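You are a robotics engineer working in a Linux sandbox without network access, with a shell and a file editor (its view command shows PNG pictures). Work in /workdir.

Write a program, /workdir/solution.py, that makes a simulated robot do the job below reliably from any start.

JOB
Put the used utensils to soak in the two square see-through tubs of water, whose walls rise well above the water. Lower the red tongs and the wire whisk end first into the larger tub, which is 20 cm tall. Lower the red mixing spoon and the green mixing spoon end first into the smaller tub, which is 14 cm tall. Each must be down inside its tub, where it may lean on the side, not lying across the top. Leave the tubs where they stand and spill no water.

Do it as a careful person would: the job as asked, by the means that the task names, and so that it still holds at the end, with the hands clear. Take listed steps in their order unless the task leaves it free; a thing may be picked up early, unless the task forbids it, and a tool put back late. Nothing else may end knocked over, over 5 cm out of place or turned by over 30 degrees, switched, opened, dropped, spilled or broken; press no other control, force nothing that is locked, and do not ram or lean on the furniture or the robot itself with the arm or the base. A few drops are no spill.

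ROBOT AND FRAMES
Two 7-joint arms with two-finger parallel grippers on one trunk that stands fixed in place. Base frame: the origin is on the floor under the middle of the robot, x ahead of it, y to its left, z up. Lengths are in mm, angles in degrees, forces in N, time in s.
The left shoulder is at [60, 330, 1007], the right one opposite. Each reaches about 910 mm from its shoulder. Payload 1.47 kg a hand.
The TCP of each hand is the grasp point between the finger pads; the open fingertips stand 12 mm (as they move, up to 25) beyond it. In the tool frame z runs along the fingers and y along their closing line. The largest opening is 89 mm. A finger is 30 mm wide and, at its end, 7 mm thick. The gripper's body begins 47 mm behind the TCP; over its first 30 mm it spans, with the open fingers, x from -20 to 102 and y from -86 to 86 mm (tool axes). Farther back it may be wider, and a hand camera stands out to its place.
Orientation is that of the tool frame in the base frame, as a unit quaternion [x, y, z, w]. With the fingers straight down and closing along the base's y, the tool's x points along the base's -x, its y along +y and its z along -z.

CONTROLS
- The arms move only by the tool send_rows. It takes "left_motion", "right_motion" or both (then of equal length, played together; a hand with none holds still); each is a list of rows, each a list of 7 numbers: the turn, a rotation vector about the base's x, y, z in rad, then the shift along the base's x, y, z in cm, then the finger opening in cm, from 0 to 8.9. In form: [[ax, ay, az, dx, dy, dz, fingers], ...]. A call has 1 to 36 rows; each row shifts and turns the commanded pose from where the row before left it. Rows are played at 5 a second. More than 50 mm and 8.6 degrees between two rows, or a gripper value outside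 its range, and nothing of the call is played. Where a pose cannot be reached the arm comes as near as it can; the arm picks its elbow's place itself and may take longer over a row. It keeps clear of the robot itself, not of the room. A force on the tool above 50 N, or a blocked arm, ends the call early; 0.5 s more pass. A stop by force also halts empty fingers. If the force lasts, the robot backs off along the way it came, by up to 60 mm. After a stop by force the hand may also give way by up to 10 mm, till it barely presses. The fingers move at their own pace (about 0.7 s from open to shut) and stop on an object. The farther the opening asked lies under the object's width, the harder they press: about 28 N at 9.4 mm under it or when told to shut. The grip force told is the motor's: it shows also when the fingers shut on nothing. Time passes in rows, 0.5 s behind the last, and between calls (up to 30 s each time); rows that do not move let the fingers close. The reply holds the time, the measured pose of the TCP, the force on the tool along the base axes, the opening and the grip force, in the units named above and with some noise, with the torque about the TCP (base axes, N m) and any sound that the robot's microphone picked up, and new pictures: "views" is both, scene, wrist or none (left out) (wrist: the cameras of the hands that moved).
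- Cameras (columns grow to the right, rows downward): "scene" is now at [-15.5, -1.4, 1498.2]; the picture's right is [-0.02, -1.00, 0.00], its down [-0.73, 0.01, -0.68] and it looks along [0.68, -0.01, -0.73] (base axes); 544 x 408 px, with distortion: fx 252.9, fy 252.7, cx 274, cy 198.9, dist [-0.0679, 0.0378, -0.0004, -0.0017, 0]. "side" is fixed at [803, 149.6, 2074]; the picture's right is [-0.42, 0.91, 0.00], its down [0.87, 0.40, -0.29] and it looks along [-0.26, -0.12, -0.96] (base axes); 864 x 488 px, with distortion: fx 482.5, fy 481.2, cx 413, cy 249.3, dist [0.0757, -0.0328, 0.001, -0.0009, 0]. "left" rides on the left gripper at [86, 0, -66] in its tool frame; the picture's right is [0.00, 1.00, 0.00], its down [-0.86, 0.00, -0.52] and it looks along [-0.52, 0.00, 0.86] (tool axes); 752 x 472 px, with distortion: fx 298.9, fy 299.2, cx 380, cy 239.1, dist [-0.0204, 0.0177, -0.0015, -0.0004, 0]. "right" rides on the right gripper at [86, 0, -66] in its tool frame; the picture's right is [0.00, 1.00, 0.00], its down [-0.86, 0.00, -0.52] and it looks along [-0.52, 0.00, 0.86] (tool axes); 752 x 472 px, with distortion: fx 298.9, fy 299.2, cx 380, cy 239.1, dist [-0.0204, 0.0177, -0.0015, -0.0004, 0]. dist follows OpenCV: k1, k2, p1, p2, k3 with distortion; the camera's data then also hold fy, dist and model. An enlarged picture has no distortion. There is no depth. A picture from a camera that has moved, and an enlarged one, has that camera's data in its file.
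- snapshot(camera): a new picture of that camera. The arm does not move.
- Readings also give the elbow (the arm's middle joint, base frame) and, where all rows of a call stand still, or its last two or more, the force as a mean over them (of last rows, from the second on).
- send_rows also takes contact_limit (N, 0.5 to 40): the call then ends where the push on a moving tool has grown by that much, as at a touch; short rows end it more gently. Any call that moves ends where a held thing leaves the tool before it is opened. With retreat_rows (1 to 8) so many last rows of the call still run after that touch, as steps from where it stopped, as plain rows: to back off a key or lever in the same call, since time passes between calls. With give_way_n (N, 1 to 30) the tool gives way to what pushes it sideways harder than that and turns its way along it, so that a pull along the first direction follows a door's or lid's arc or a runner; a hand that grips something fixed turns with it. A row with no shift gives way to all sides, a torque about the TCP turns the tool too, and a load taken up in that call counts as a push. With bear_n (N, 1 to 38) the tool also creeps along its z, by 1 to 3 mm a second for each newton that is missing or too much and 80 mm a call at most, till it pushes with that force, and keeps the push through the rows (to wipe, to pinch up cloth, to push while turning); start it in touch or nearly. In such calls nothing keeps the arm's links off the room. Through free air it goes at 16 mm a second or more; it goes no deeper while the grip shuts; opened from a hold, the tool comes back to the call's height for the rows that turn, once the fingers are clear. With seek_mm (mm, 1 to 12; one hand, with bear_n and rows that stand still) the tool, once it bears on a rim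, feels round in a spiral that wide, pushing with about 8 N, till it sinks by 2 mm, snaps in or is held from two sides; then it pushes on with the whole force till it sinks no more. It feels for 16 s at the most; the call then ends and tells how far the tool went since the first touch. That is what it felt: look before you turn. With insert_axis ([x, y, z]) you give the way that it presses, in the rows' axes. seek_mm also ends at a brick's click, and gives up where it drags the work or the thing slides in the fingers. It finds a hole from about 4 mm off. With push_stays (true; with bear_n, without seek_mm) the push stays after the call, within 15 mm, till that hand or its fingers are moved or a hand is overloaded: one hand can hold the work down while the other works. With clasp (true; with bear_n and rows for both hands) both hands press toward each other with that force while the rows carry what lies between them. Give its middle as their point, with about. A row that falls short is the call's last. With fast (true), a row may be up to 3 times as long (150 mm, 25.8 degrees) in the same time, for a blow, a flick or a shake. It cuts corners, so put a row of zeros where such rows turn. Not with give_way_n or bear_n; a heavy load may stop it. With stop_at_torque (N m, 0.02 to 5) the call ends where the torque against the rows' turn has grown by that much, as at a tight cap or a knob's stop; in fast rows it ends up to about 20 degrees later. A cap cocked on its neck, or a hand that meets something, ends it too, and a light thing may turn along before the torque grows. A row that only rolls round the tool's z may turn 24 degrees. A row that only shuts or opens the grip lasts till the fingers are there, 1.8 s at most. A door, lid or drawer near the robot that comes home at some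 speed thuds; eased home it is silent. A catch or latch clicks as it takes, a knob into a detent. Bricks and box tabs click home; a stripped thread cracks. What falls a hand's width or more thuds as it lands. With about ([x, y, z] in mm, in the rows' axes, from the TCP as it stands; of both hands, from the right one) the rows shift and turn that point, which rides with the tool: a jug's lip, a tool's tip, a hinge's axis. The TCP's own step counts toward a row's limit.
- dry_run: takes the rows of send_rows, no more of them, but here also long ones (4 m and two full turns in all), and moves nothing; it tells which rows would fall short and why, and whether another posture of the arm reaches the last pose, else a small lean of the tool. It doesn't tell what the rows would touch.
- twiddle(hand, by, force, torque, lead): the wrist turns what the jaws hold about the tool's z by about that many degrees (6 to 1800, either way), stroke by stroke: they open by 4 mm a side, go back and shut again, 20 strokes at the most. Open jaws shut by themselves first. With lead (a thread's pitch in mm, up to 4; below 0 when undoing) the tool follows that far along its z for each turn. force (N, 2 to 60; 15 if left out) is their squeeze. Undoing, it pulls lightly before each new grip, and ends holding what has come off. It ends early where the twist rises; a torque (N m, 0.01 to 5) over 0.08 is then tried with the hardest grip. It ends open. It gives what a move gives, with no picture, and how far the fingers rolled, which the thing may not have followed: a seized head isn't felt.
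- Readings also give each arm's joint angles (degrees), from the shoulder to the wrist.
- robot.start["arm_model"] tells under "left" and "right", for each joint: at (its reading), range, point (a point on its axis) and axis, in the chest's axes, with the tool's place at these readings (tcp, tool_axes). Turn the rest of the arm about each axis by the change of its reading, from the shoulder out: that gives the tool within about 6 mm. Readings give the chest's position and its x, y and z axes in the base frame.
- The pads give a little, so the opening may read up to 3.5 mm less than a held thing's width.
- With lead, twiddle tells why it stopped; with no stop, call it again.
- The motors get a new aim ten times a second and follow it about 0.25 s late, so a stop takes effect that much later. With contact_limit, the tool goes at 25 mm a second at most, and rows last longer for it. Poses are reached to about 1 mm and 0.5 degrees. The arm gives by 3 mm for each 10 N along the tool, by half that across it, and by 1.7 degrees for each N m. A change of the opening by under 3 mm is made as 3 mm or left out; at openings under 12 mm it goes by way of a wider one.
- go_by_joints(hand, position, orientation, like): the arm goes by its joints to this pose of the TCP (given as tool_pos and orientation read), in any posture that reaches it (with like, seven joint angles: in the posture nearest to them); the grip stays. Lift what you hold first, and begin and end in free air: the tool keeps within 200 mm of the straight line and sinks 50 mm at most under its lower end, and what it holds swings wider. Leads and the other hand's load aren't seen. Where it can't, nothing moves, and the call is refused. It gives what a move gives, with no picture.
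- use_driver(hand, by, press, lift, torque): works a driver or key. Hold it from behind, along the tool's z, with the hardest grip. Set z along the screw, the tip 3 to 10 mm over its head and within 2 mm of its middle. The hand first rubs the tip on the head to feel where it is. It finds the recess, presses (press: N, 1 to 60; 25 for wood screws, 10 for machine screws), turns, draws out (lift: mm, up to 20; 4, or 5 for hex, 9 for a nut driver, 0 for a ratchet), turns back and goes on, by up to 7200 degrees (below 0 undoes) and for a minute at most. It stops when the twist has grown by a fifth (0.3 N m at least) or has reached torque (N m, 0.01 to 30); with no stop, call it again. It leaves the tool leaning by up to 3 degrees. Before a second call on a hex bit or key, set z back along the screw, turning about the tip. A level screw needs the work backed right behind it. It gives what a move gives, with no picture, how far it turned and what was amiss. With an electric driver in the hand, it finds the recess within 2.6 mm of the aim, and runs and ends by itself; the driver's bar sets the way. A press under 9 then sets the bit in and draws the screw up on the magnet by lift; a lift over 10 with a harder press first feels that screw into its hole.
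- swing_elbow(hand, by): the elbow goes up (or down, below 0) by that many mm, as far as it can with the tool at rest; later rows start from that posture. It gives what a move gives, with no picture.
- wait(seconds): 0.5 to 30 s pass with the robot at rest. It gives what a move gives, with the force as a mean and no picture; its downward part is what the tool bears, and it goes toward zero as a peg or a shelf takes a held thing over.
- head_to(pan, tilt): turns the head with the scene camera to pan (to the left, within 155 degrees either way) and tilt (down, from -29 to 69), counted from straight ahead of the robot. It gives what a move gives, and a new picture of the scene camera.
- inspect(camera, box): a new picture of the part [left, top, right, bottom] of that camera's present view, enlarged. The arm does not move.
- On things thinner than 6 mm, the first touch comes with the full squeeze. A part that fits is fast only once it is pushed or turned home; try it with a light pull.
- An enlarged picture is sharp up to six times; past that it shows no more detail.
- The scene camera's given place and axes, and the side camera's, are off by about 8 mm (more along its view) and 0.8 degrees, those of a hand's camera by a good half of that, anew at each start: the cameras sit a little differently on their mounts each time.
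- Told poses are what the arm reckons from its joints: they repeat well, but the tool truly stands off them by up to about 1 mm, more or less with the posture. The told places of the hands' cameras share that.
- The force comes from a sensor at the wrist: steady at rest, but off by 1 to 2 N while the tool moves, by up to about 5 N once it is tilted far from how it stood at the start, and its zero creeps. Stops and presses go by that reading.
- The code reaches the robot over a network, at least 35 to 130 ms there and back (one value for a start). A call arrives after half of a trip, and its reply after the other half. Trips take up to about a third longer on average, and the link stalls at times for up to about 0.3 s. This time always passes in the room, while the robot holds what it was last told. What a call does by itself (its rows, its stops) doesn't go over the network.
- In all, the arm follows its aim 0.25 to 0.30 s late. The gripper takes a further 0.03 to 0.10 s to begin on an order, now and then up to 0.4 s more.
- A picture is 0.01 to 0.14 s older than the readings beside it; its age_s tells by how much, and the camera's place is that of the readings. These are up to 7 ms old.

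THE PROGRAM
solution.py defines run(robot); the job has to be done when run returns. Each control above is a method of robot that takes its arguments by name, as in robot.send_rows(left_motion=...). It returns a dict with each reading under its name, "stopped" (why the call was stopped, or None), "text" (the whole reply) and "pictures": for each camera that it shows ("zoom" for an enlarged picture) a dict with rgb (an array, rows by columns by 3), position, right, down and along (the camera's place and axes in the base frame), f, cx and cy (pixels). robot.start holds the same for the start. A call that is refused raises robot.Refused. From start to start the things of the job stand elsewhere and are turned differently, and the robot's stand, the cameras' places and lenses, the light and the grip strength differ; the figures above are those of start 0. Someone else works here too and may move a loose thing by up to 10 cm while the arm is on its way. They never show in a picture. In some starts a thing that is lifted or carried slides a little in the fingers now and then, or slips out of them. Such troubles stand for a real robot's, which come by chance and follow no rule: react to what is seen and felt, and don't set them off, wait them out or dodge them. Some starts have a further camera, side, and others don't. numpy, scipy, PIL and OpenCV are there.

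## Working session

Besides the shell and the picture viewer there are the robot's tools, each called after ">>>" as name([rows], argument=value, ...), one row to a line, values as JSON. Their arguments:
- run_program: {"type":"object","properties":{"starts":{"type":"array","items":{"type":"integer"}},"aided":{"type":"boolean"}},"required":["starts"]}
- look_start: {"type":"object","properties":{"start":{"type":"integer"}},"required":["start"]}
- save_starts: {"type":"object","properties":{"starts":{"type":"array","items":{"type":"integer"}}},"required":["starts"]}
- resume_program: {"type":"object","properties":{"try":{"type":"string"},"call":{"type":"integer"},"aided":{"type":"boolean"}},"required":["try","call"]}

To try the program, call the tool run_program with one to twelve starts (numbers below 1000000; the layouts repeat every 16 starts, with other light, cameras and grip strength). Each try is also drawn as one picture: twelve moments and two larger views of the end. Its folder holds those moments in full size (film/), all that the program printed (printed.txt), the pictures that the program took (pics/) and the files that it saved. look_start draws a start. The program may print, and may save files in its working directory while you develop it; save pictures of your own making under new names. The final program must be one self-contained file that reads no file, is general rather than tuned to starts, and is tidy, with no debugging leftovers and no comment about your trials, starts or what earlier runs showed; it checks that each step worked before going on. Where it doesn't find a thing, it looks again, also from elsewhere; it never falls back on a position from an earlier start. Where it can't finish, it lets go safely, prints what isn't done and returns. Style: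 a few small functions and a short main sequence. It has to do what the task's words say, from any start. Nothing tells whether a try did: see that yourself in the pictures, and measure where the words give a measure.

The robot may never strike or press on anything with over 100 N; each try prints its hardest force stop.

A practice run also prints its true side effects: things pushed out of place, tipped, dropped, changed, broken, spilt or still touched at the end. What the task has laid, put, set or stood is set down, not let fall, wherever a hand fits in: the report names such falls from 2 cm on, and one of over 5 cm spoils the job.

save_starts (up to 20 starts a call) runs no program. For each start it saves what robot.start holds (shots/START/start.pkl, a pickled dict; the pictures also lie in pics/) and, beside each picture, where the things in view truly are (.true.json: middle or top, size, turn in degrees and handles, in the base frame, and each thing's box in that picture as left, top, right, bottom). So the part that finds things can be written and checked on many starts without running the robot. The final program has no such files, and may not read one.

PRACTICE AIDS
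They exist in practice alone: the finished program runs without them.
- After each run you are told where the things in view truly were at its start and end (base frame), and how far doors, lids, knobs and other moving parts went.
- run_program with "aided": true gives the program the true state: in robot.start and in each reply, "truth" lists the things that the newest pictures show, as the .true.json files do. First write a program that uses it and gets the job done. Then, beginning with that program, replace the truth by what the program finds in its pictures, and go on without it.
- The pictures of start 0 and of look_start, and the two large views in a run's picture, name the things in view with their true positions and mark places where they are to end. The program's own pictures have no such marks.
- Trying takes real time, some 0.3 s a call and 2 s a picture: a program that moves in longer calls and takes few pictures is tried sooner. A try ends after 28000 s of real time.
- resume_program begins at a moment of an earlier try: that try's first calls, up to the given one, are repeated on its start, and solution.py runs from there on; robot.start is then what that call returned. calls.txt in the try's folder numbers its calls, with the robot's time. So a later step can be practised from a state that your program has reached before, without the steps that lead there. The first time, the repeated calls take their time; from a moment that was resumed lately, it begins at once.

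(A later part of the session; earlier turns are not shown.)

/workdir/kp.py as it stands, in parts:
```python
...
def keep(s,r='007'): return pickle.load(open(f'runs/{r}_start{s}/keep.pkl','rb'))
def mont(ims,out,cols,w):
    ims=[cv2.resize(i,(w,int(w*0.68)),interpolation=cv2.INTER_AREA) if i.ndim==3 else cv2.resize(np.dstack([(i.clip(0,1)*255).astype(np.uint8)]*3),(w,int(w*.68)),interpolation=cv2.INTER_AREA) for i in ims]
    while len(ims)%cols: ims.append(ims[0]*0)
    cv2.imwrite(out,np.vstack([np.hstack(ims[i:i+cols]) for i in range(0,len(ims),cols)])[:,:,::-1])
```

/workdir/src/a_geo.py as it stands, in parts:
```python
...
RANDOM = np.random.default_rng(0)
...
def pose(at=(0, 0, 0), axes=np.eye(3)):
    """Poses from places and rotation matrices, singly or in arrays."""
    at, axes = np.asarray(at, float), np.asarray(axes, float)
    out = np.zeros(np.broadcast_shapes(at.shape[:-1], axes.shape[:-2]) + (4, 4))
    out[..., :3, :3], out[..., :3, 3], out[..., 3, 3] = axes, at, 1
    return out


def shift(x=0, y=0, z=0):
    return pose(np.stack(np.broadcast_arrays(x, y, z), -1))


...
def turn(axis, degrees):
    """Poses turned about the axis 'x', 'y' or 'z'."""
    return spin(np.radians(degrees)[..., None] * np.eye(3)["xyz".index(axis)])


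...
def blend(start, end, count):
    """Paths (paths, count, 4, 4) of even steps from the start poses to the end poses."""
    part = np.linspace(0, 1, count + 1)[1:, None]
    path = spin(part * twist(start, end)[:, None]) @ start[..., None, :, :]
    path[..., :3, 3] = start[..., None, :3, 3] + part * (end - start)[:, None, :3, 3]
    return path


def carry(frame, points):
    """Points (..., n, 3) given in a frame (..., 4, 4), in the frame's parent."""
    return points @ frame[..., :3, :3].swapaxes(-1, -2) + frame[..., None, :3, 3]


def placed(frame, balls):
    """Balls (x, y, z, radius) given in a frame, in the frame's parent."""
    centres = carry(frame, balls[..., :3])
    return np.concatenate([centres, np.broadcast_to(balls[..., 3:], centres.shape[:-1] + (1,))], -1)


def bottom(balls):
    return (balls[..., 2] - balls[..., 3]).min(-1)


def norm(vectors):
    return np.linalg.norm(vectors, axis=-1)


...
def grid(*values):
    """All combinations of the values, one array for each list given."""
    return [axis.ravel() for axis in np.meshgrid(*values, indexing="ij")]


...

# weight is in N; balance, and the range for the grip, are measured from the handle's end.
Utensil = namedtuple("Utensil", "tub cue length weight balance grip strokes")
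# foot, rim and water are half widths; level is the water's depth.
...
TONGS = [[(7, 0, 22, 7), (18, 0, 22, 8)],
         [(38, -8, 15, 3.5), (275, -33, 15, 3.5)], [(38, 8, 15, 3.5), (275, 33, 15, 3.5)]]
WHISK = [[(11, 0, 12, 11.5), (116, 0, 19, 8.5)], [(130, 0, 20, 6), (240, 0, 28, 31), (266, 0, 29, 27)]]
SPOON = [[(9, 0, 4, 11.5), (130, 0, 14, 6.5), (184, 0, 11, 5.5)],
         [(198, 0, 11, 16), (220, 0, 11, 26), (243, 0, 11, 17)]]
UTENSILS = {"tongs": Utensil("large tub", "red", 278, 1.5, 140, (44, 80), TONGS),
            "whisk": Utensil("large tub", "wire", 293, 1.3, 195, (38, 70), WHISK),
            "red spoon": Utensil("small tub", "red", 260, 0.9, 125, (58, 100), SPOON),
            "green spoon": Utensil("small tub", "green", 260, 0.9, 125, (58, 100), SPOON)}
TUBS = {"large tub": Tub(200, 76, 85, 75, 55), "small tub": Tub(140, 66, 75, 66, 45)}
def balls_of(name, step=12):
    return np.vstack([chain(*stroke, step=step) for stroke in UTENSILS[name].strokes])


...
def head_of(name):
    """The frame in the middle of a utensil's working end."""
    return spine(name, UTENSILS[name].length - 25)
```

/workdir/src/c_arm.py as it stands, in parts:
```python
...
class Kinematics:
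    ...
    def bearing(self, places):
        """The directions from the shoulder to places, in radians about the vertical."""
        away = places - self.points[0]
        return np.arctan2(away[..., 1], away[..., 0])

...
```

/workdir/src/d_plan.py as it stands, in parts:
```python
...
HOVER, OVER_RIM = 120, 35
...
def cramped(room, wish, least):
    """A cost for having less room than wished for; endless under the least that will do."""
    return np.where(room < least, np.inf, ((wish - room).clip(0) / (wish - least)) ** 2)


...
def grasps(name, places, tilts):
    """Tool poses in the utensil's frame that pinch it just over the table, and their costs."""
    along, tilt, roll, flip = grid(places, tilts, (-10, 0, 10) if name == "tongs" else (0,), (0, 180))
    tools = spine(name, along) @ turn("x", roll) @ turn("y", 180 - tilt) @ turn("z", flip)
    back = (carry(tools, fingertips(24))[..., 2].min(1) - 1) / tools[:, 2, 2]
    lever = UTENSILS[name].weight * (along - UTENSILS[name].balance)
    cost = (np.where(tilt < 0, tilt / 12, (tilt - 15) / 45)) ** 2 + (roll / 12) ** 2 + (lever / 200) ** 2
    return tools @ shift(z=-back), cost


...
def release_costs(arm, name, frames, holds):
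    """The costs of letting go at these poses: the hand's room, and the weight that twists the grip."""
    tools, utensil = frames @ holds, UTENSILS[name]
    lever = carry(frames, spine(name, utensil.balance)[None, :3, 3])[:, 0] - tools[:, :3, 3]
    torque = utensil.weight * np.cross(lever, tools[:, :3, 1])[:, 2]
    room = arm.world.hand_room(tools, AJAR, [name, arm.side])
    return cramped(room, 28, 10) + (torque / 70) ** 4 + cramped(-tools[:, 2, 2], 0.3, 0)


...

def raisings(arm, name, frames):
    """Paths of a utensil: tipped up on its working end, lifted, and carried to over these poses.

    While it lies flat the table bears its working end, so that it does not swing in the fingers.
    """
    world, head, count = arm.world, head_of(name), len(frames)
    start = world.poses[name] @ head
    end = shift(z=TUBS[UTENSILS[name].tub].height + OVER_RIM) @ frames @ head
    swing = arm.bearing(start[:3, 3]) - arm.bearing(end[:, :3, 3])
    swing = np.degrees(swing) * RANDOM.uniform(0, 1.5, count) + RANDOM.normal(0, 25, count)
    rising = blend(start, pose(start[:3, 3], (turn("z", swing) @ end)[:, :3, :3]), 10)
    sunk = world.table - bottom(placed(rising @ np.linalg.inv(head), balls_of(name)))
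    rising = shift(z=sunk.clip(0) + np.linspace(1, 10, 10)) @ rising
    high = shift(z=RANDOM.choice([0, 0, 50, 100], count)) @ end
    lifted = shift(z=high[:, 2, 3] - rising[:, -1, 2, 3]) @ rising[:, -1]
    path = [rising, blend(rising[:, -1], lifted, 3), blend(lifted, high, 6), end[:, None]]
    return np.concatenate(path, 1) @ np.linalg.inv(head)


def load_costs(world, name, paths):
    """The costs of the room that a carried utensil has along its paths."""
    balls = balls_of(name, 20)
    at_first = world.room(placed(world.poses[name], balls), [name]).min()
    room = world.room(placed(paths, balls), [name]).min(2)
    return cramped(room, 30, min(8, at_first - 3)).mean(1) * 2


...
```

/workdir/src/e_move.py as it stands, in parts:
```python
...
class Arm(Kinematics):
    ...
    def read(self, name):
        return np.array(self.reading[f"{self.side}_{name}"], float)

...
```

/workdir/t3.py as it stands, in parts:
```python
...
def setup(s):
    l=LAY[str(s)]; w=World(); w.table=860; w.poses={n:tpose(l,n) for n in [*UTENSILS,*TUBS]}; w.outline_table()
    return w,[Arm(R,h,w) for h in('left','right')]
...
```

```bash
cd /workdir && cat x2.py; cat t2.py t4.py data.py kp.py inhand.py; cat layouts.json | head -c 3000; cat collect1.py | head -60
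```

```text
def inhand(a,tag,rep=None):
    rep=rep or a.robot.snapshot(camera=a.side)
    F=a.at@np.linalg.inv(a.hold0); t=find(rep,a.held,centre_of(a.held,F))
    if t is None: say('INHAND',a.held,tag,'not seen'); return
    c=carry(np.linalg.inv(a.at),np.array([t['centre']],float))[0]-[0,0,18]; c0=centre_of(a.held,np.linalg.inv(a.hold0))-[0,0,18]
    ang=np.degrees(np.arctan2(c[0],c[2])-np.arctan2(c0[0],c0[2])); d=np.hypot(c[0],c[2])-np.hypot(c0[0],c0[2])
    say('INHAND',a.held,tag,'t %.0f pivot %.1f slide %.1f y %.1f w %.1f'%(a.reading['time'],-ang*np.sign(c0[0]),d,c[1],a.read('gripper_width')),'g',np.array([0,0,-10])@a.at[:3,:3])
    if abs(d)<40 and abs(c[1])<20: a.hold=np.linalg.inv(shift(z=18)@turn('y',ang)@shift(z=-18)@np.linalg.inv(a.hold0)@shift(d))
def box(pic,p,r):
    u,v=project(pic,p); h=r*pic['f']/np.linalg.norm(p-pic['position']); H,W=pic['rgb'].shape[:2]; w=h*W/H
    return [int(max(0,u-w)),int(max(0,v-h)),int(min(W,u+w)),int(min(H,v+h))]
def run(robot):
    np.set_printoptions(suppress=True,precision=1,linewidth=200)
    robot=Spy(robot); l=which(robot.start); w=World(860); w.poses={n:tpose(l,n) for n in [*UTENSILS,*TUBS]}
    arms={h:Arm(robot,h,w) for h in('left','right')}; keep=[]
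    def shots(tag,other,p,cams=None):
        for cam in('scene',other):
            if cams is None: rep=robot.snapshot(camera=cam); b=box(rep['pictures'][cam],p,210); keep.append((tag,cam,rep))
            else: b=cams[cam]
            keep.append((tag+' zoom',cam,robot.inspect(camera=cam,box=b))); B[cam]=b
    def moved(rep,tag):
        for n in w.poses:
            if n in done or n==a.held: continue
            c=w.poses[n][:3,3] if n in TUBS else centre_of(n,w.poses[n])-(carry(w.poses[n][None,:,:][0]@shift(),np.array([[0,0,0.]]))[0]*0)
            t=find(rep,n,c)
            if t is None: continue
            F=tpose({n.split()[0]:[*t['centre'][:2],t['yaw']]},n); d=np.linalg.norm((F-w.poses[n])[:2,3])
            if d>4 and d<160 and (('spoon' not in n) or sum(x['name']=='mixing spoon' for x in rep['truth'])==2):
                say('MOVED',n,tag,(F-w.poses[n])[:3,3],t['yaw'],l[n.split()[0]][2]); w.poses[n]=F; return n
    done=[]; B={}
    robot.head_to(pan=0,tilt=40)
    for a in arms.values(): a.park()
    for i,name in enumerate(UTENSILS):
        a=arms['left' if i<2 else 'right']; tub=list(TUBS)[i//2]; other='right' if i<2 else 'left'
        try:
            shots(name+' ref',other,w.poses[tub][:3,3]+[0,0,TUBS[tub].height+60])
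            for k in range(2):
                c,G,q=plan_grasp(a,w,name,tub,i%2==0); say('PLAN',name,'%.1f'%c, G is not None and G[:3,3],G is not None and G[:3,2])
                if G is None: raise Trouble('no plan')
                a.fingers(GRIP_OPENING); a.travel(q); T=w.poses[name]@G
                a.line(shift(z=HOVER)@T,views='both'); keep.append((name+' over',a.side,dict(a.reading)))
                if moved(a.reading,'over '+name)!=name: break
            a.line(shift(z=14)@T,views='wrist'); moved(a.reading,'low '+name)
            a.line(shift(z=-8)@T,step=2,contact_limit=3)
            a.line(shift(z=3.5)@a.at)
            wd=a.fingers(0); a.held=name; a.hold=a.hold0=np.linalg.inv(w.poses[name])@a.at
            if wd<5: raise Trouble('missed')
            inhand(a,'gripped')
            a.line(shift(z=HOVER)@T,views='wrist'); inhand(a,'lifted',a.reading); keep.append((name+' lifted',a.side,dict(a.reading)))
            a.call('wait',seconds=4); inhand(a,'waited')
            for k in range(2):
                F,sc=stands(w,name,tub,i%2==0)
                J,tot=release_costs(a,w,name,tub,F@a.hold,sc,600); tot+=0.3*(k+.5)*np.abs(J-a.joints).sum(1); b=tot.argmin(); say('release',tot[b])
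                if not np.isfinite(tot[b]): raise Trouble('no release')
                R=F[b]@a.hold; h=a.hold
                for node in a.route(J[b]):
                    tool=a.forward(node[None])[0][0]
                    if np.abs(node-a.joints).max()>1.3: a.travel(node)
                    elif a.call("go_by_joints", hand=a.side, position=tool[:3, 3].tolist(),orientation=Rotation.from_matrix(tool[:3, :3]).as_quat().tolist(),like=np.degrees(node).tolist())['stopped']: raise Trouble('stopped')
                    inhand(a,'carried')
                a.line(shift(z=TUBS[tub].height+30)@R,views='both'); inhand(a,'hover',a.reading); keep.append((name+' hover',a.side,dict(a.reading,hold0=a.hold0,hold=a.hold)))
                m=moved(a.reading,'hover '+name)
                shots(name+' hover',other,None,dict(B))
                if np.abs(h-a.hold)[:3,:3].max()<0.04 and m!=tub: break
            s=a.line(shift(z=30)@R,contact_limit=2.5); say('first stop',s and (a.at-R)[2,3])
            if not s: a.line(shift(z=-20)@R,step=2,contact_limit=2)
            inhand(a,'down'); say('down',(a.at-R)[:3,3])
            a.fingers(GRIP_OPENING); a.held=None; w.poses[name]=F[b]; done.append(name)
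            a.line(a.at@shift(z=-60)); a.line(shift(z=100)@a.at)
        except Trouble as e:
            say('TROUBLE',name,e); a.held=None; a.fingers(GRIP_OPENING); a.line(shift(z=60)@a.at)
        try: a.park()
        except Trouble as e: say('TROUBLE park',e); break
    shots('end','right',w.poses['large tub'][:3,3]+[0,0,200]); shots('end','left',w.poses['small tub'][:3,3]+[0,0,200])
    robot.save(); _pk.dump((robot.start,keep),open('keep.pkl','wb'))
from data import *
import time,sys
exec(open('src/a_geo.py').read()+open('src/b_vis.py').read())
np.set_printoptions(suppress=True,precision=1,linewidth=200)
L=json.load(open('layouts.json'))
def tpose(l,name):
    k=name.split()[0]; x,y,a=l[k]; M=shift(x,y,860)@turn('z',a)
    if name in TUBS: return M
    if name=='tongs': return M@shift(-126,-15,0)@turn('z',0)
    return M@shift(-UTENSILS[name].length/2)
def err(name,F,l):
    D=np.linalg.inv(tpose(l,name))@F; a=np.degrees(np.arctan2(D[1,0],D[0,0]))
    if name in TUBS: a=(a+45)%90-45; return np.r_[F[:2,3]-tpose(l,name)[:2,3],a]
    return np.r_[D[:2,3],a]
if __name__=='__main__':
  t0=time.time()
  for s in range(16,32):
    st,P=pics(s); l=L[str(s-16)]; out=f'{s} '
    for name in [*UTENSILS,*TUBS]:
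        tag={'tongs':'tongs','whisk':'whisk','large tub':'clear tub200','small tub':'clear tub140'}.get(name,'mixing spoon')
        c=[p for t,c,cam,p,r in P if t==tag]
        if not c: out+=' '*30; continue
        mid=np.array(l[name.split()[0]][:2]); p=min(c,key=lambda p:np.linalg.norm(p['position'][:2]-mid))
        F,sc=locate(name,p,860); e=err(name,F,l); out+='| %s %.2f %5.1f %5.1f %5.1f '%(name[:3],sc,*e)
    print(out)
  print(time.time()-t0)
from t2 import *
from kp import mont
x,y=np.meshgrid(np.arange(1150,300,-3.),np.arange(1000,-650,-3.),indexing='ij')
def rect(img,p,z): return sample(img,p,np.dstack([x,y,0*x+z]))
ims=[]
for s in map(int,sys.argv[1:]):
    st,P=pics(s); V=[p for t,c,cam,p,r in P if t=='survey' and c!='zoom']; Z=[p for t,c,cam,p,r in P if t=='scene']
    for p in V[:3]+Z[:1]: ims.append(rect(p['rgb'],p,860))
    for p in V[:3]+Z[:1]:
        c=cues(p); ims.append((np.dstack([np.maximum(rect(c['red'],p,872),rect(c['green'],p,872)),rect(c['wire'],p,880)*.6,rect(c['water'],p,910)])*255).astype(np.uint8))
ims=[np.vstack([i,np.zeros((90,i.shape[1],3),np.uint8)]) for i in ims]
mont(ims,'my/a.png',4,480)
import pickle,glob,json,numpy as np
def runlog(s):
    f=glob.glob(f'runs/00[45]_start{s}/log.pkl')[0]; return pickle.load(open(f,'rb'))
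def pics(s):
    st,log=runlog(s); out=[]
    for n,t,a,r in log:
        for c,p in r.get('pictures',{}).items(): out.append((t,c,a.get('camera','scene'),p,r))
    return st,out
def make():
    L={}
    for s in range(16,32):
        st,log=runlog(s); th=list(st['truth'])
        for n,t,a,r in log: th+=r.get('truth',[])
        for f in glob.glob(f'shots/{s-16}/pics/*.true.json'): th+=json.load(open(f))['things']
        d={}
        sp=sorted({(t['centre'][1],t['centre'][0],t['yaw']) for t in th if t['name']=='mixing spoon'})
        d['green']=[sp[0][1],sp[0][0],sp[0][2]]; d['red']=[sp[-1][1],sp[-1][0],sp[-1][2]]
        for t in th:
            n=t['name']
            if n in('clear tub',): n='large' if t['size'][2]==200 else 'small'
            if n=='tub': n='large' if t['size'][0]>140 else 'small'; t=dict(t,centre=t.get('top',t.get('centre'))); 
            if n in('large','small','tongs','whisk'): d.setdefault(n,[*t['centre'][:2],t['yaw']])
        L[s-16]=d; print(s-16,d)
    print([t for t in th if t['name']=='tub'][:1])
    json.dump(L,open('layouts.json','w'))
if __name__=='__main__': make()
import pickle,cv2,numpy as np,glob
def keep(s,r='007'): return pickle.load(open(f'runs/{r}_start{s}/keep.pkl','rb'))
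def mont(ims,out,cols,w):
    ims=[cv2.resize(i,(w,int(w*0.68)),interpolation=cv2.INTER_AREA) if i.ndim==3 else cv2.resize(np.dstack([(i.clip(0,1)*255).astype(np.uint8)]*3),(w,int(w*.68)),interpolation=cv2.INTER_AREA) for i in ims]
    while len(ims)%cols: ims.append(ims[0]*0)
    cv2.imwrite(out,np.vstack([np.hstack(ims[i:i+cols]) for i in range(0,len(ims),cols)])[:,:,::-1])
import pickle,sys,numpy as np
from scipy.spatial.transform import Rotation as R
np.set_printoptions(suppress=True,precision=0,linewidth=200)
for d in sys.argv[1:]:
  log=pickle.load(open(d+'/log.pkl','rb')); last={}
  for i,(n,k,r,p) in enumerate(log):
    last.update(r)
    for h in('left','right'):
        if h+'_tool_pos' in last and last[h+'_finger_force']>15 and p:
            P=np.array(last[h+'_tool_pos']); M=R.from_quat(last[h+'_orientation']).as_matrix()
            c=[((np.array(t['centre'])-P)@M,t['name']) for t in r.get('truth',[]) if t['name'] in('tongs','whisk','mixing spoon')]
            c=[x for x in c if abs(x[0][1])<25 and np.linalg.norm(x[0])<150]
            for v,nm in c: print(d[-8:],i+1,h,nm,v,'ang %.1f'%np.degrees(np.arctan2(v[2]-20,abs(v[0]))),'w',last[h+'_gripper_width'],'g',(np.array([0,0,-10])@M))
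{"0": {"green": [506.0, -435.0, 12.0], "red": [614.0, -317.0, 6.0], "tongs": [579.0, 345.0, -99.0], "whisk": [818.0, 303.0, -97.0], "large": [516.0, 52.0, -9.0], "small": [836.0, -152.0, -167.0]}, "1": {"green": [599.0, -388.0, -23.0], "red": [671.0, -236.0, -2.0], "tongs": [581.0, 178.0, 109.0], "whisk": [599.0, 552.0, -120.0], "small": [535.0, -98.0, -21.0], "large": [780.0, 71.0, -127.0]}, "2": {"green": [538.0, -318.0, -12.0], "red": [564.0, -190.0, 174.0], "tongs": [590.0, 319.0, -174.0], "whisk": [654.0, 539.0, -172.0], "large": [429.0, 148.0, 179.0], "small": [651.0, 42.0, -24.0]}, "3": {"green": [635.0, -425.0, -150.0], "red": [610.0, -290.0, 0.0], "tongs": [811.0, 196.0, 1.0], "whisk": [666.0, 436.0, -74.0], "small": [863.0, -199.0, 61.0], "large": [538.0, 62.0, 79.0]}, "4": {"green": [707.0, -387.0, 29.0], "red": [466.0, -191.0, -111.0], "tongs": [610.0, 260.0, 13.0], "whisk": [693.0, 517.0, 13.0], "large": [546.0, 90.0, -104.0], "small": [678.0, -121.0, 103.0]}, "5": {"green": [728.0, -321.0, 92.0], "red": [508.0, -246.0, 0.0], "tongs": [671.0, 261.0, 177.0], "whisk": [607.0, 464.0, -81.0], "large": [654.0, 131.0, 179.0], "small": [582.0, -102.0, 110.0]}, "6": {"green": [578.0, -434.0, 168.0], "red": [560.0, -290.0, 0.0], "tongs": [493.0, 119.0, 80.0], "whisk": [806.0, 364.0, 88.0], "large": [650.0, 56.0, -79.0], "small": [802.0, -230.0, -158.0]}, "7": {"green": [782.0, -385.0, 13.0], "red": [561.0, -275.0, 1.0], "tongs": [662.0, 232.0, -176.0], "whisk": [715.0, 404.0, 20.0], "large": [496.0, 91.0, 3.0], "small": [611.0, -100.0, 179.0]}, "8": {"green": [664.0, -320.0, -163.0], "red": [668.0, -215.0, -4.0], "tongs": [663.0, 343.0, -6.0], "whisk": [687.0, 481.0, -161.0], "large": [636.0, 149.0, 94.0], "small": [633.0, -49.0, -80.0]}, "9": {"green": [592.0, -453.0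, 18.0], "red": [736.0, -248.0, 91.0], "tongs": [595.0, 225.0, 0.0], "whisk": [712.0, 333.0, -10.0], "large": [596.0, 83.0, 163.0], "small": [565.0, -156.0, -98.0]}, "10": {"green": [533.0, -474.0, -3.0], "red": [512.0, -344.0, 174.0], "tongs": [652.0, 233.0, 3.0], "whisk": [653.0, 533.0, 36.0], "large": [478.0, 78.0, -82.0], "small": [577.0, -198.0, 69.0]}, "11": {"green": [455.0, -361.0, 160.0], "red": [514.0, -221.0, -3.0], "tongs": [652.0, 264.0, 5.0], "whisk": [592.0, 477.0, 84.0], "large": [511.0, 106.0, 14.0], "small": [580.0, -100.0, -90.0]}, "12": {"green": [690.0, -386.0, 24.0], "red": [589.0, -253.0, -171.0], "tongs": [645.0, 274.0, 0.0], "whisk": [645.0, 400.0, -156.0], "large": [761.0, 107.0, -9.0], "small": [848.0, -124.0, 22.0]}, "13": {"green": [762.0, -303.0, 177.0], "red": [532.0, -80.0, 85.0], "tongs": [587.0, 309.0, -172.0], "whisk": [550.0, 645.0, -98.0], "large": [704.0, 151.0, -88.0], "small": [668.0, -40.0, -85.0]}, "14": {"green": [674.0, -262.0, 177.0], "red": [560.0, -190.0, 0.0], "tongs": [535.0, 355.0, 5.0], "whisk": [555.0, 607.0, -68.0], "small": [601.0, -33.0, 90.0], "large": [607.0, 177.0, 150.0]}, "15": {"green": [639.0, -388.0, 28.0], "red": [62import numpy as np, pickle, time
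from scipy.spatial.transform import Rotation as Rot
DOWN=np.diag([-1.,1.,-1.])
def rot(axis,deg):
    a=np.array(axis,float); return Rot.from_rotvec(a/np.linalg.norm(a)*np.radians(deg)).as_matrix()
class X:
    def __init__(s,robot):
        s.r=robot; s.last=robot.start; s.log=[]; s.grip={'left':8.9,'right':8.9}
    def pose(s,h): return np.array(s.last[h+'_tool_pos'],float),Rot.from_quat(s.last[h+'_orientation']).as_matrix()
    def call(s,name,tag='',**k):
        rep=getattr(s.r,name)(**k)
        if 'left_tool_pos' in rep or 'right_tool_pos' in rep: s.last={**s.last,**rep}
        s.log.append((name,tag,{a:b for a,b in k.items() if 'motion' not in a},rep)); return rep
    def rows(s,h,p,R,g=None,step=40,ang=7):
        p0,R0=s.pose(h); p=np.array(p,float)
        if g is not None: s.grip[h]=g/10
        rv=Rot.from_matrix(R@R0.T).as_rotvec(); d=p-p0
        n=int(max(np.ceil(np.linalg.norm(d)/step),np.ceil(np.degrees(np.linalg.norm(rv))/ang),1))
        return [[*map(float,rv/n),*map(float,d/n/10),s.grip[h]]]*n
    def go(s,h,p,R,g=None,step=40,ang=7,tag='',still=0,**k):
        rows=s.rows(h,p,R,g,step,ang)+[[0]*6+[s.grip[h]]]*still
        for i in range(0,len(rows),36):
            rep=s.call('send_rows',tag,**{h+'_motion':rows[i:i+36]},**k)
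            if rep['stopped']: break
        p1,R1=s.pose(h)
        print(tag,h,'t',rep['time'],'err',np.round(p1-p,1),round(np.degrees(Rot.from_matrix(R@R1.T).magnitude()),1),'F',rep[h+'_force'],rep[h+'_wrist_torque'],'w',rep[h+'_gripper_width'],rep[h+'_finger_force'],'q',rep[h+'_joint angles'],rep['stopped'])
        return rep
    def save(s,n='log.pkl'):
        pickle.dump((s.r.start,s.log),open(n,'wb'))
    def q(s,h): return np.radians(s.last[h+'_joint angles'])
    def joints(s,h,p,R,q=None,tag=''):
        k=Kin(s.r.start,h)
        if q is None: q,e=k.solve(p,R,s.q(h))
        t0=s.last['time']; q0=s.q(h)
        try: rep=s.call('go_by_joints',tag,hand=h,position=[float(v) for v in p],orientation=[float(v) for v in Rot.from_matrix(R).as_quat()],like=[float(v) for v in np.degrees(q)])
        except s.r.Refused as ex:
            print('REFUSED',tag,p,np.degrees(q).round(),ex); return None
        p1,R1=s.pose(h)
        print(tag,h,'dt %.1f'%(rep['time']-t0),'maxdq %.0f'%np.degrees(np.abs(q-q0).max()),'err',np.round(p1-p,1),round(np.degrees(Rot.from_matrix(R@R1.T).magnitude()),1),'F',rep[h+'_force'],rep[h+'_wrist_torque'],'want',np.degrees(q).round(),'dq',np.degrees(s.q(h)-q).round(1),rep['stopped'])
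        return rep
def campose(c,target,up):
    """tool pose putting the hand camera at c looking at target, picture-down along -up"""
    c=np.array(c,float); a=np.array(target,float)-c; a/=np.linalg.norm(a); d=-np.array(up,float); d-=a*(d@a); d/=np.linalg.norm(d); r=np.cross(d,a)
    Rc=np.array([[0,1,0],[-.856,0,-.517],[-.517,0,.856]]).T
    R=Rot.from_matrix(np.array([r,d,a]).T@Rc.T).as_matrix()
    return c-R@[86,0,-66],R
class Kin:
    def __init__(s,start,h):
        m=start['arm_model'][h]; C=np.array(start['chest axes']).T; c=np.array(start['chest position'])
        s.at=np.radians(m['at']); s.ax=np.array(m['axis'])@C.T; s.ax/=np.linalg.norm(s.ax,axis=1)[:,None]
        s.pt=np.array(m['point'])@C.T+c; s.lim=np.radians(m['range'])
        s.tcp=C@m['tcp']+c; s.R=Rot.from_matrix(C@np.array(m['tool_axes']).T).as_matrix()
        s.K=np.array([np.cross(np.eye(3),a) for a in s.ax])
    def fk(s,q):
        q=np.atleast_2d(q); n=len(q); R=np.tile(np.eye(3),(n,1,1)); t=np.zeros((n,3)); P=[];A=[]
        for j in range(7):
            P.append(R@s.pt[j]+t); A.append(R@s.ax[j])
            d=(q[:,j]-s.at[j])[:,None,None]
            R=R@(np.eye(3)+np.sin(d)*s.K[j]+(1-np.cos(d))*(s.K[j]@s.K[j])); t=P[-1]-R@s.pt[j]
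        return R@s.tcp+t,R@s.R,np.stack(P,1),np.stack(A,1)
```

View /workdir/start0/pics/000_scene.png

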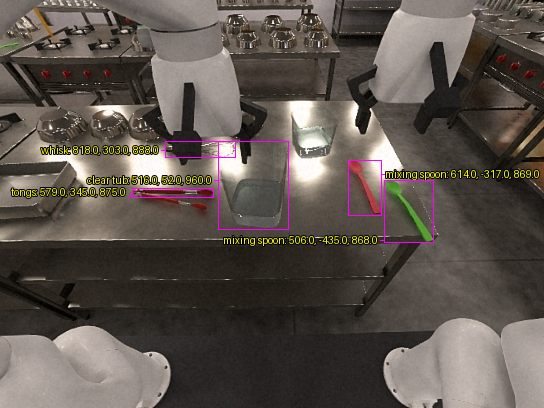

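View /workdir/start0/pics/000_side.png

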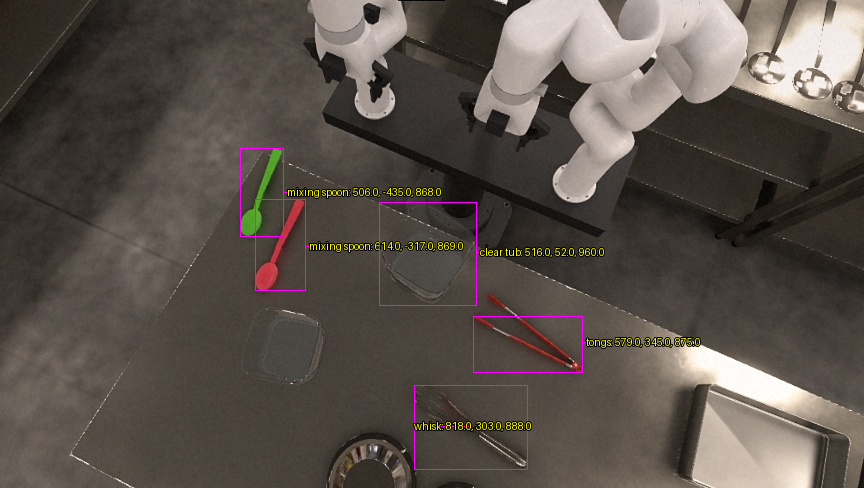

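```bash
cd /workdir && python3 - <<'E'
import re
a=open('src/a_geo.py').read()
a=a.replace('''# weight is in N; balance, and the range for the grip, are measured from the handle's end.
Utensil = namedtuple("Utensil", "tub cue length weight balance grip strokes")''','''# weight is in N; balance, and the range for the grip, are measured from the handle's end;
# roll is how far the hand may lean to the side, in degrees.
Utensil = namedtuple("Utensil", "tub cue length weight balance grip roll strokes")''')
a=a.replace('140, (44, 80), TONGS','140, (48, 80), 13, TONGS').replace('195, (38, 70), WHISK','195, (38, 70), 14, WHISK').replace('125, (58, 100), SPOON','125, (60, 100), 7, SPOON')
open('src/a_geo.py','w').write(a)
d=open('src/d_plan.py').read()
d=d.replace('''grid(places, tilts, (-10, 0, 10) if name == "tongs" else (0,), (0, 180))''','''grid(places, tilts, (-1, 0, 1), (0, 180))''')
d=d.replace('''turn("x", roll) @ turn("y", 180 - tilt)''','''turn("x", roll * UTENSILS[name].roll) @ turn("y", 180 - tilt)''')
d=d.replace("+ (roll / 12) ** 2 +","+ roll ** 2 +")
d=d.replace('''    return cramped(room, 28, 10) + (torque / 70) ** 4 + cramped(-tools[:, 2, 2], 0.3, 0)''','''    wrist = norm(tools[:, :3, 3] - 240 * tools[:, :3, 2] - arm.points[1])
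    reach = cramped(np.minimum(wrist - 300, 720 - wrist), 60, 0)
    return cramped(room, 28, 10) + (torque / 70) ** 4 + cramped(-tools[:, 2, 2], 0.3, 0) + reach''')
old=d[d.index('def raisings'):d.index('def load_costs')]
new='''def raisings(arm, name, frames):
    """Paths of a utensil: tipped up about its working end, lifted, and carried to over these poses.

    The whisk would swing in the fingers, so the table bears its head until it is upright.
    """
    world, head, count = arm.world, head_of(name), len(frames)
    start = world.poses[name] @ head
    end = shift(z=TUBS[UTENSILS[name].tub].height + OVER_RIM) @ frames @ head
    first = shift(z=RANDOM.choice([0] if name == "whisk" else [20, 20, 120, 220], count)) @ start
    swing = arm.bearing(start[:3, 3]) - arm.bearing(end[:, :3, 3])
    swing = np.degrees(swing) * RANDOM.uniform(0, 1.5, count) + RANDOM.normal(0, 25, count)
    rising = blend(first, pose(first[:, :3, 3], (turn("z", swing) @ end)[:, :3, :3]), 10)
    sunk = world.table - bottom(placed(rising @ np.linalg.inv(head), balls_of(name)))
    rising = shift(z=sunk.clip(0) + np.linspace(1, 10, 10)) @ rising
    high = shift(z=RANDOM.choice([0, 0, 50, 100], count)) @ end
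    lifted = shift(z=high[:, 2, 3] - rising[:, -1, 2, 3]) @ rising[:, -1]
    path = [blend(start, first, 3), rising, blend(rising[:, -1], lifted, 3), blend(lifted, high, 6), end[:, None]]
    return np.concatenate(path, 1) @ np.linalg.inv(head)


'''
d=d.replace(old,new)
open('src/d_plan.py','w').write(d)
E
(python3 t3.py 0 1 2 3 4 5 6 7 > my/p0.txt 2>&1 &) ; python3 t3.py 8 9 10 11 12 13 14 15 > my/p1.txt 2>&1; sleep 5; cat my/p0.txt my/p1.txt
```

```text
 0 | 0.7 s 49 t 10 r  0 back  l13 p21 2s | NONE                                        | 0.5 s 70 t 15 r  0 front l14 p 8 2s | 2.8 s 70 t 15 r  0 front l10 p 6 1s
 1 | 4.9 s 48 t  0 r-13 back  l14 p11 2s | 2.5 s 38 t  0 r  0 back  l17 p11 2s | 2.3 s101 t 10 r  0 back  l18 p27 1s | 1.0 s 58 t 25 r  0 front l12 p30 2s
 2 | 1.9 s 57 t 10 r  0 back  l13 p20 2s | NONE                                        | 0.2 s 80 t  5 r  0 back  l18 p23 2s | 2.0 s 80 t 15 r  0 front l12 p13 2s
 3 | NONE                                        | 1.3 s 39 t 15 r  0 back  l14 p11 2s | 0.6 s 69 t 25 r  0 front l14 p16 2s | 0.9 s 70 t  0 r  0 back  l16 p15 1s
 4 | NONE                                        | 2.1 s 63 t 35 r  0 front l14 p21 1s | 0.3 s 80 t 10 r  0 back  l18 p28 1s | 1.0 s 69 t 20 r  0 front l15 p17 2s
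 5 | 4.8 s 48 t-10 r 13 back  l26 p16 2s | 2.3 s 39 t 25 r  0 back  l13 p21 2s | 1.5 s 60 t  5 r  0 back  l20 p24 1s | 1.8 s 56 t 30 r -7 back  l12 p26 1s
 6 | 1.6 s 58 t 20 r  0 back  l18 p37 2s | 4.9 s 46 t -5 r-14 back  l17 p10 1s | 1.3 s 80 t 20 r  0 front l13 p 7 1s | 1.6 s 70 t 10 r  0 back  l12 p 5 1s
 7 | 2.5 s 55 t -5 r  0 back  l26 p21 2s | 2.4 s 55 t 25 r  0 front l10 p15 2s | 1.3 s 69 t 20 r  0 front l19 p19 1s | 1.0 s 56 t 35 r  0 front l25 p12 1s
 8 | 2.3 s 49 t 25 r  0 front l10 p22 2s | NONE                                        | 0.8 s 55 t 40 r  0 front l22 p33 1s | 3.2 s 60 t  0 r  0 back  l17 p17 1s
 9 | 1.9 s 50 t 20 r  0 back  l10 p30 2s | 1.7 s 55 t 25 r  0 front l14 p14 2s | 1.2 s 60 t 10 r -7 back  l18 p27 1s | 1.2 s 69 t 20 r  0 front l16 p17 2s
10 | NONE                                        | 1.6 s 47 t 30 r  0 front l10 p21 2s | 2.1 s 56 t 30 r -7 back  l28 p58 1s | 2.4 s 70 t 15 r  0 back  l16 p25 1s
11 | NONE                                        | 1.5 s 47 t 20 r  0 front l15 p11 2s | 1.0 s 60 t  5 r  0 back  l22 p24 1s | 0.9 s 60 t 15 r  0 back  l16 p30 1s
12 | 3.0 s 64 t 10 r 13 back  l18 p28 2s | 4.4 s 38 t -5 r 14 back  l15 p 4 2s | 0.4 s 70 t  5 r  0 back  l12 p13 1s | 1.1 s 69 t 25 r  0 front l12 p16 1s
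13 | 1.3 s 49 t  5 r  0 back  l14 p19 2s | 2.6 s 46 t 15 r 14 back  l10 p17 2s | 0.1 s 70 t 15 r  0 back  l18 p30 2s | NONE                                       
14 | 2.7 s 49 t  5 r  0 back  l14 p19 2s | 1.3 s 39 t 25 r  0 back  l14 p25 2s | 0.9 s 69 t 20 r  0 back  l17 p33 1s | 1.2 s 60 t -5 r  0 back  l27 p17 1s
15 | 2.2 s 49 t 30 r  0 back  l13 p41 2s | 2.5 s 46 t  0 r  0 back  l13 p13 2s | 0.6 s 68 t 30 r  0 front l20 p19 2s | 1.1 s 59 t 20 r  0 front l19 p12 1s
```

```bash
cd /workdir && python3 t5.py 0:1 2:1 3:0 4:0 8:1 10:0 11:0 13:3 6:1 1:0 5:0 12:1
```

```text
0 whisk [818.0, 303.0, -97.0] reach 40 room 40 picks 0 stands 604
2 whisk [654.0, 539.0, -172.0] reach 89 room 89 picks 46 stands 9 s 69 t-10 r  0 back  1.4 rel 0
3 tongs [811.0, 196.0, 1.0] reach 316 room 135 picks 95 stands 1527 s 73 t  5 r  0 front 0.4 rel 249 reached 123/247 load 687 | 633 41 7 3 0 0
4 tongs [610.0, 260.0, 13.0] reach 369 room 12 picks 6 stands 1505 s 80 t-10 r-13 front 2.8 rel 0
8 whisk [687.0, 481.0, -161.0] reach 69 room 69 picks 29 stands 822 s 69 t-10 r  0 back  1.6 rel 0
10 tongs [652.0, 233.0, 3.0] reach 348 room 75 picks 54 stands 1497 s 79 t -5 r  0 front 0.4 rel 0
11 tongs [652.0, 264.0, 5.0] reach 343 room 27 picks 6 stands 1537 s 80 t -5 r-13 front 2.2 rel 0
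13 green spoon [762.0, -303.0, 177.0] reach 52 room 52 picks 14 stands 614 s 99 t-15 r  0 back  1.6 rel 0
6 whisk [806.0, 364.0, 88.0] reach 108 room 74 picks 21 stands 562 s 70 t  0 r-14 back  2.8 rel 32 reached 17/32 load 700 | 700 628 432 300 43 43
1 tongs [581.0, 178.0, 109.0] reach 290 room 90 picks 86 stands 1516 s 80 t  0 r  0 front 0.4 rel 7 reached 4/7 load 483 | 483 340 340 325 312 300
5 tongs [671.0, 261.0, 177.0] reach 120 room 38 picks 7 stands 1514 s 64 t -5 r 13 back  2.2 rel 6 reached 3/6 load 222 | 65 32 32 32 31 31
12 whisk [645.0, 400.0, -156.0] reach 144 room 144 picks 100 stands 759 s 70 t  0 r  0 back  0.8 rel 3 reached 2/3 load 700 | 700 700 696 556 505 489
```

```bash
cd /workdir && cat > lay.py <<'E'
from t3 import *
ims=[]
def px(p): return (int((900-p[1])/3.2),int((1050-p[0])/3.2))
for s in range(16):
    w,arms=setup(s); im=np.full((260,470,3),255,np.uint8)
    for n,F in w.poses.items():
        if n in TUBS:
            h=TUBS[n].rim; c=carry(F,np.array([[h,h,0],[h,-h,0],[-h,-h,0],[-h,h,0]],float)); cv2.polylines(im,[np.array([px(p) for p in c])],True,(255,0,0) if 'large' in n else (255,180,0),1)
        else:
            for b in placed(F,balls_of(n,4)): cv2.circle(im,px(b),max(1,int(b[3]/3.2)),{'tongs':(0,0,160),'whisk':(120,120,120),'red spoon':(0,0,255),'green spoon':(0,180,0)}[n],-1)
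    for y in(330,-330): cv2.circle(im,px((60,y)),int(700/3.2),(200,200,200),1)
    cv2.putText(im,str(s),(5,20),0,.7,(0,0,0),2); cv2.rectangle(im,(0,0),(469,259),(0,0,0),1); ims.append(im)
cv2.imwrite('my/lay.png',np.vstack([np.hstack(ims[i:i+4]) for i in range(0,16,4)]))
E
python3 lay.py
```

```text
(no output)
```

View /workdir/my/lay.png

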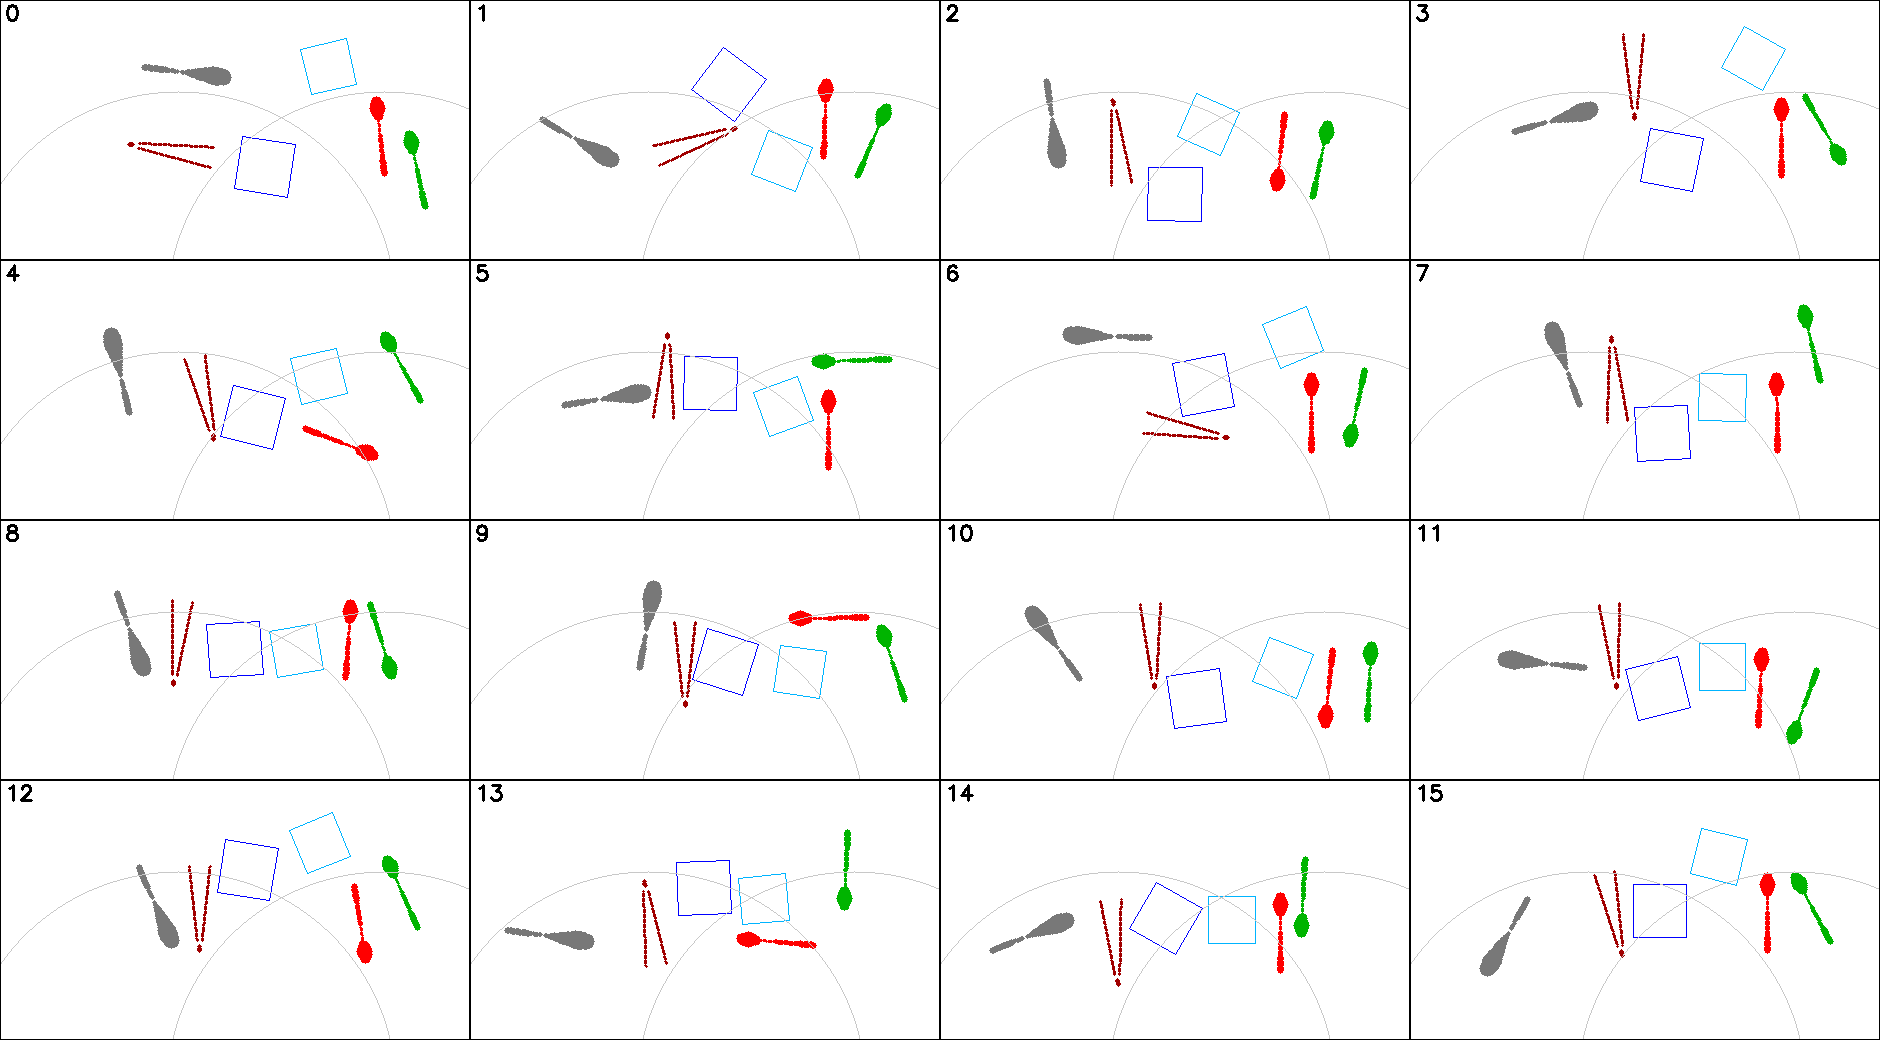

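```bash
cd /workdir && python3 - <<'E'
from kp import *
ims=[]
for s in (0,34,35,38,41,44,46,47):
    st,K=keep(s)
    z=[(t,c,r) for t,c,r in K if t=='end zoom']
    print(s,[(t,c) for t,c,r in z], [ (x['name'],x['centre'],x.get('tilt'),x['yaw']) for x in z[0][2].get('truth',[]) if x['name'] in('tongs','whisk','mixing spoon')])
    for t,c,r in z: ims.append(r['pictures']['zoom']['rgb'])
mont(ims,'my/a.png',4,470)
E
ls runs/007_start0 runs/007_start0/film
```

```text
0 [('end zoom', 'scene'), ('end zoom', 'right'), ('end zoom', 'scene'), ('end zoom', 'left')] [('tongs', [563.0, 7.0, 1001.0], 76, -173.0), ('whisk', [818.0, 303.0, 888.0], 0, -97.0), ('mixing spoon', [808.0, -143.0, 960.0], 112, 41.0), ('mixing spoon', [508.0, -443.0, 868.0], 2, 17.0)]
34 [('end zoom', 'scene'), ('end zoom', 'right'), ('end zoom', 'scene'), ('end zoom', 'left')] [('tongs', [427.0, 104.0, 997.0], 73, 73.0), ('whisk', [674.0, 525.0, 888.0], 0, -173.0), ('mixing spoon', [563.0, -195.0, 869.0], 0, 166.0), ('mixing spoon', [612.0, 31.0, 960.0], 48, 57.0)]
35 [('end zoom', 'scene'), ('end zoom', 'right'), ('end zoom', 'scene'), ('end zoom', 'left')] [('tongs', [541.0, 13.0, 998.0], 74, 76.0), ('whisk', [515.0, 111.0, 993.0], 121, -33.0), ('mixing spoon', [842.0, -203.0, 951.0], 135, 12.0), ('mixing spoon', [983.0, -300.0, 869.0], 0, -109.0)]
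38 [('end zoom', 'scene'), ('end zoom', 'right'), ('end zoom', 'scene'), ('end zoom', 'left')] [('tongs', [665.0, 5.0, 999.0], 76, 81.0), ('whisk', [806.0, 364.0, 888.0], 0, 88.0), ('mixing spoon', [556.0, -352.0, 869.0], 0, 8.0), ('mixing spoon', [829.0, -246.0, 954.0], 46, 169.0)]
41 [('end zoom', 'scene'), ('end zoom', 'right'), ('end zoom', 'scene'), ('end zoom', 'left')] [('tongs', [642.0, 69.0, 998.0], 74, 143.0), ('whisk', [527.0, 489.0, 878.0], 120, -36.0), ('mixing spoon', [749.0, -246.0, 869.0], 0, 102.0), ('mixing spoon', [578.0, -172.0, 951.0], 43, 130.0)]
44 [('end zoom', 'scene'), ('end zoom', 'right'), ('end zoom', 'scene'), ('end zoom', 'left')] [('tongs', [718.0, 69.0, 994.0], 90, 35.0), ('whisk', [823.0, 596.0, 884.0], 60, -55.0), ('mixing spoon', [869.0, -130.0, 951.0], 46, 161.0), ('mixing spoon', [834.0, -137.0, 955.0], 57, 64.0)]
46 [('end zoom', 'scene'), ('end zoom', 'right'), ('end zoom', 'scene'), ('end zoom', 'left')] [('tongs', [635.0, 120.0, 1000.0], 75, 170.0), ('whisk', [576.0, 196.0, 1009.0], 97, -21.0), ('mixing spoon', [556.0, -193.0, 869.0], 0, 2.0), ('mixing spoon', [633.0, -17.0, 957.0], 47, -111.0)]
47 [('end zoom', 'scene'), ('end zoom', 'right'), ('end zoom', 'scene'), ('end zoom', 'left')] [('tongs', [677.0, 53.0, 997.0], 73, 177.0), ('whisk', [588.0, 61.0, 1007.0], 77, 71.0), ('mixing spoon', [790.0, -72.0, 952.0], 46, -55.0), ('mixing spoon', [830.0, -93.0, 956.0], 47, 138.0)]
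runs/007_start0:
calls.txt
dbg.txt
film
film.png
keep.pkl
log.pkl
pics
printed.txt
solution.py

runs/007_start0/film:
00_0s.png
01_9s.png
02_25s.png
03_40s.png
04_58s.png
05_70s.png
06_83s.png
07_100s.png
08_115s.png
09_132s.png
10_154s.png
11_157s.png
```

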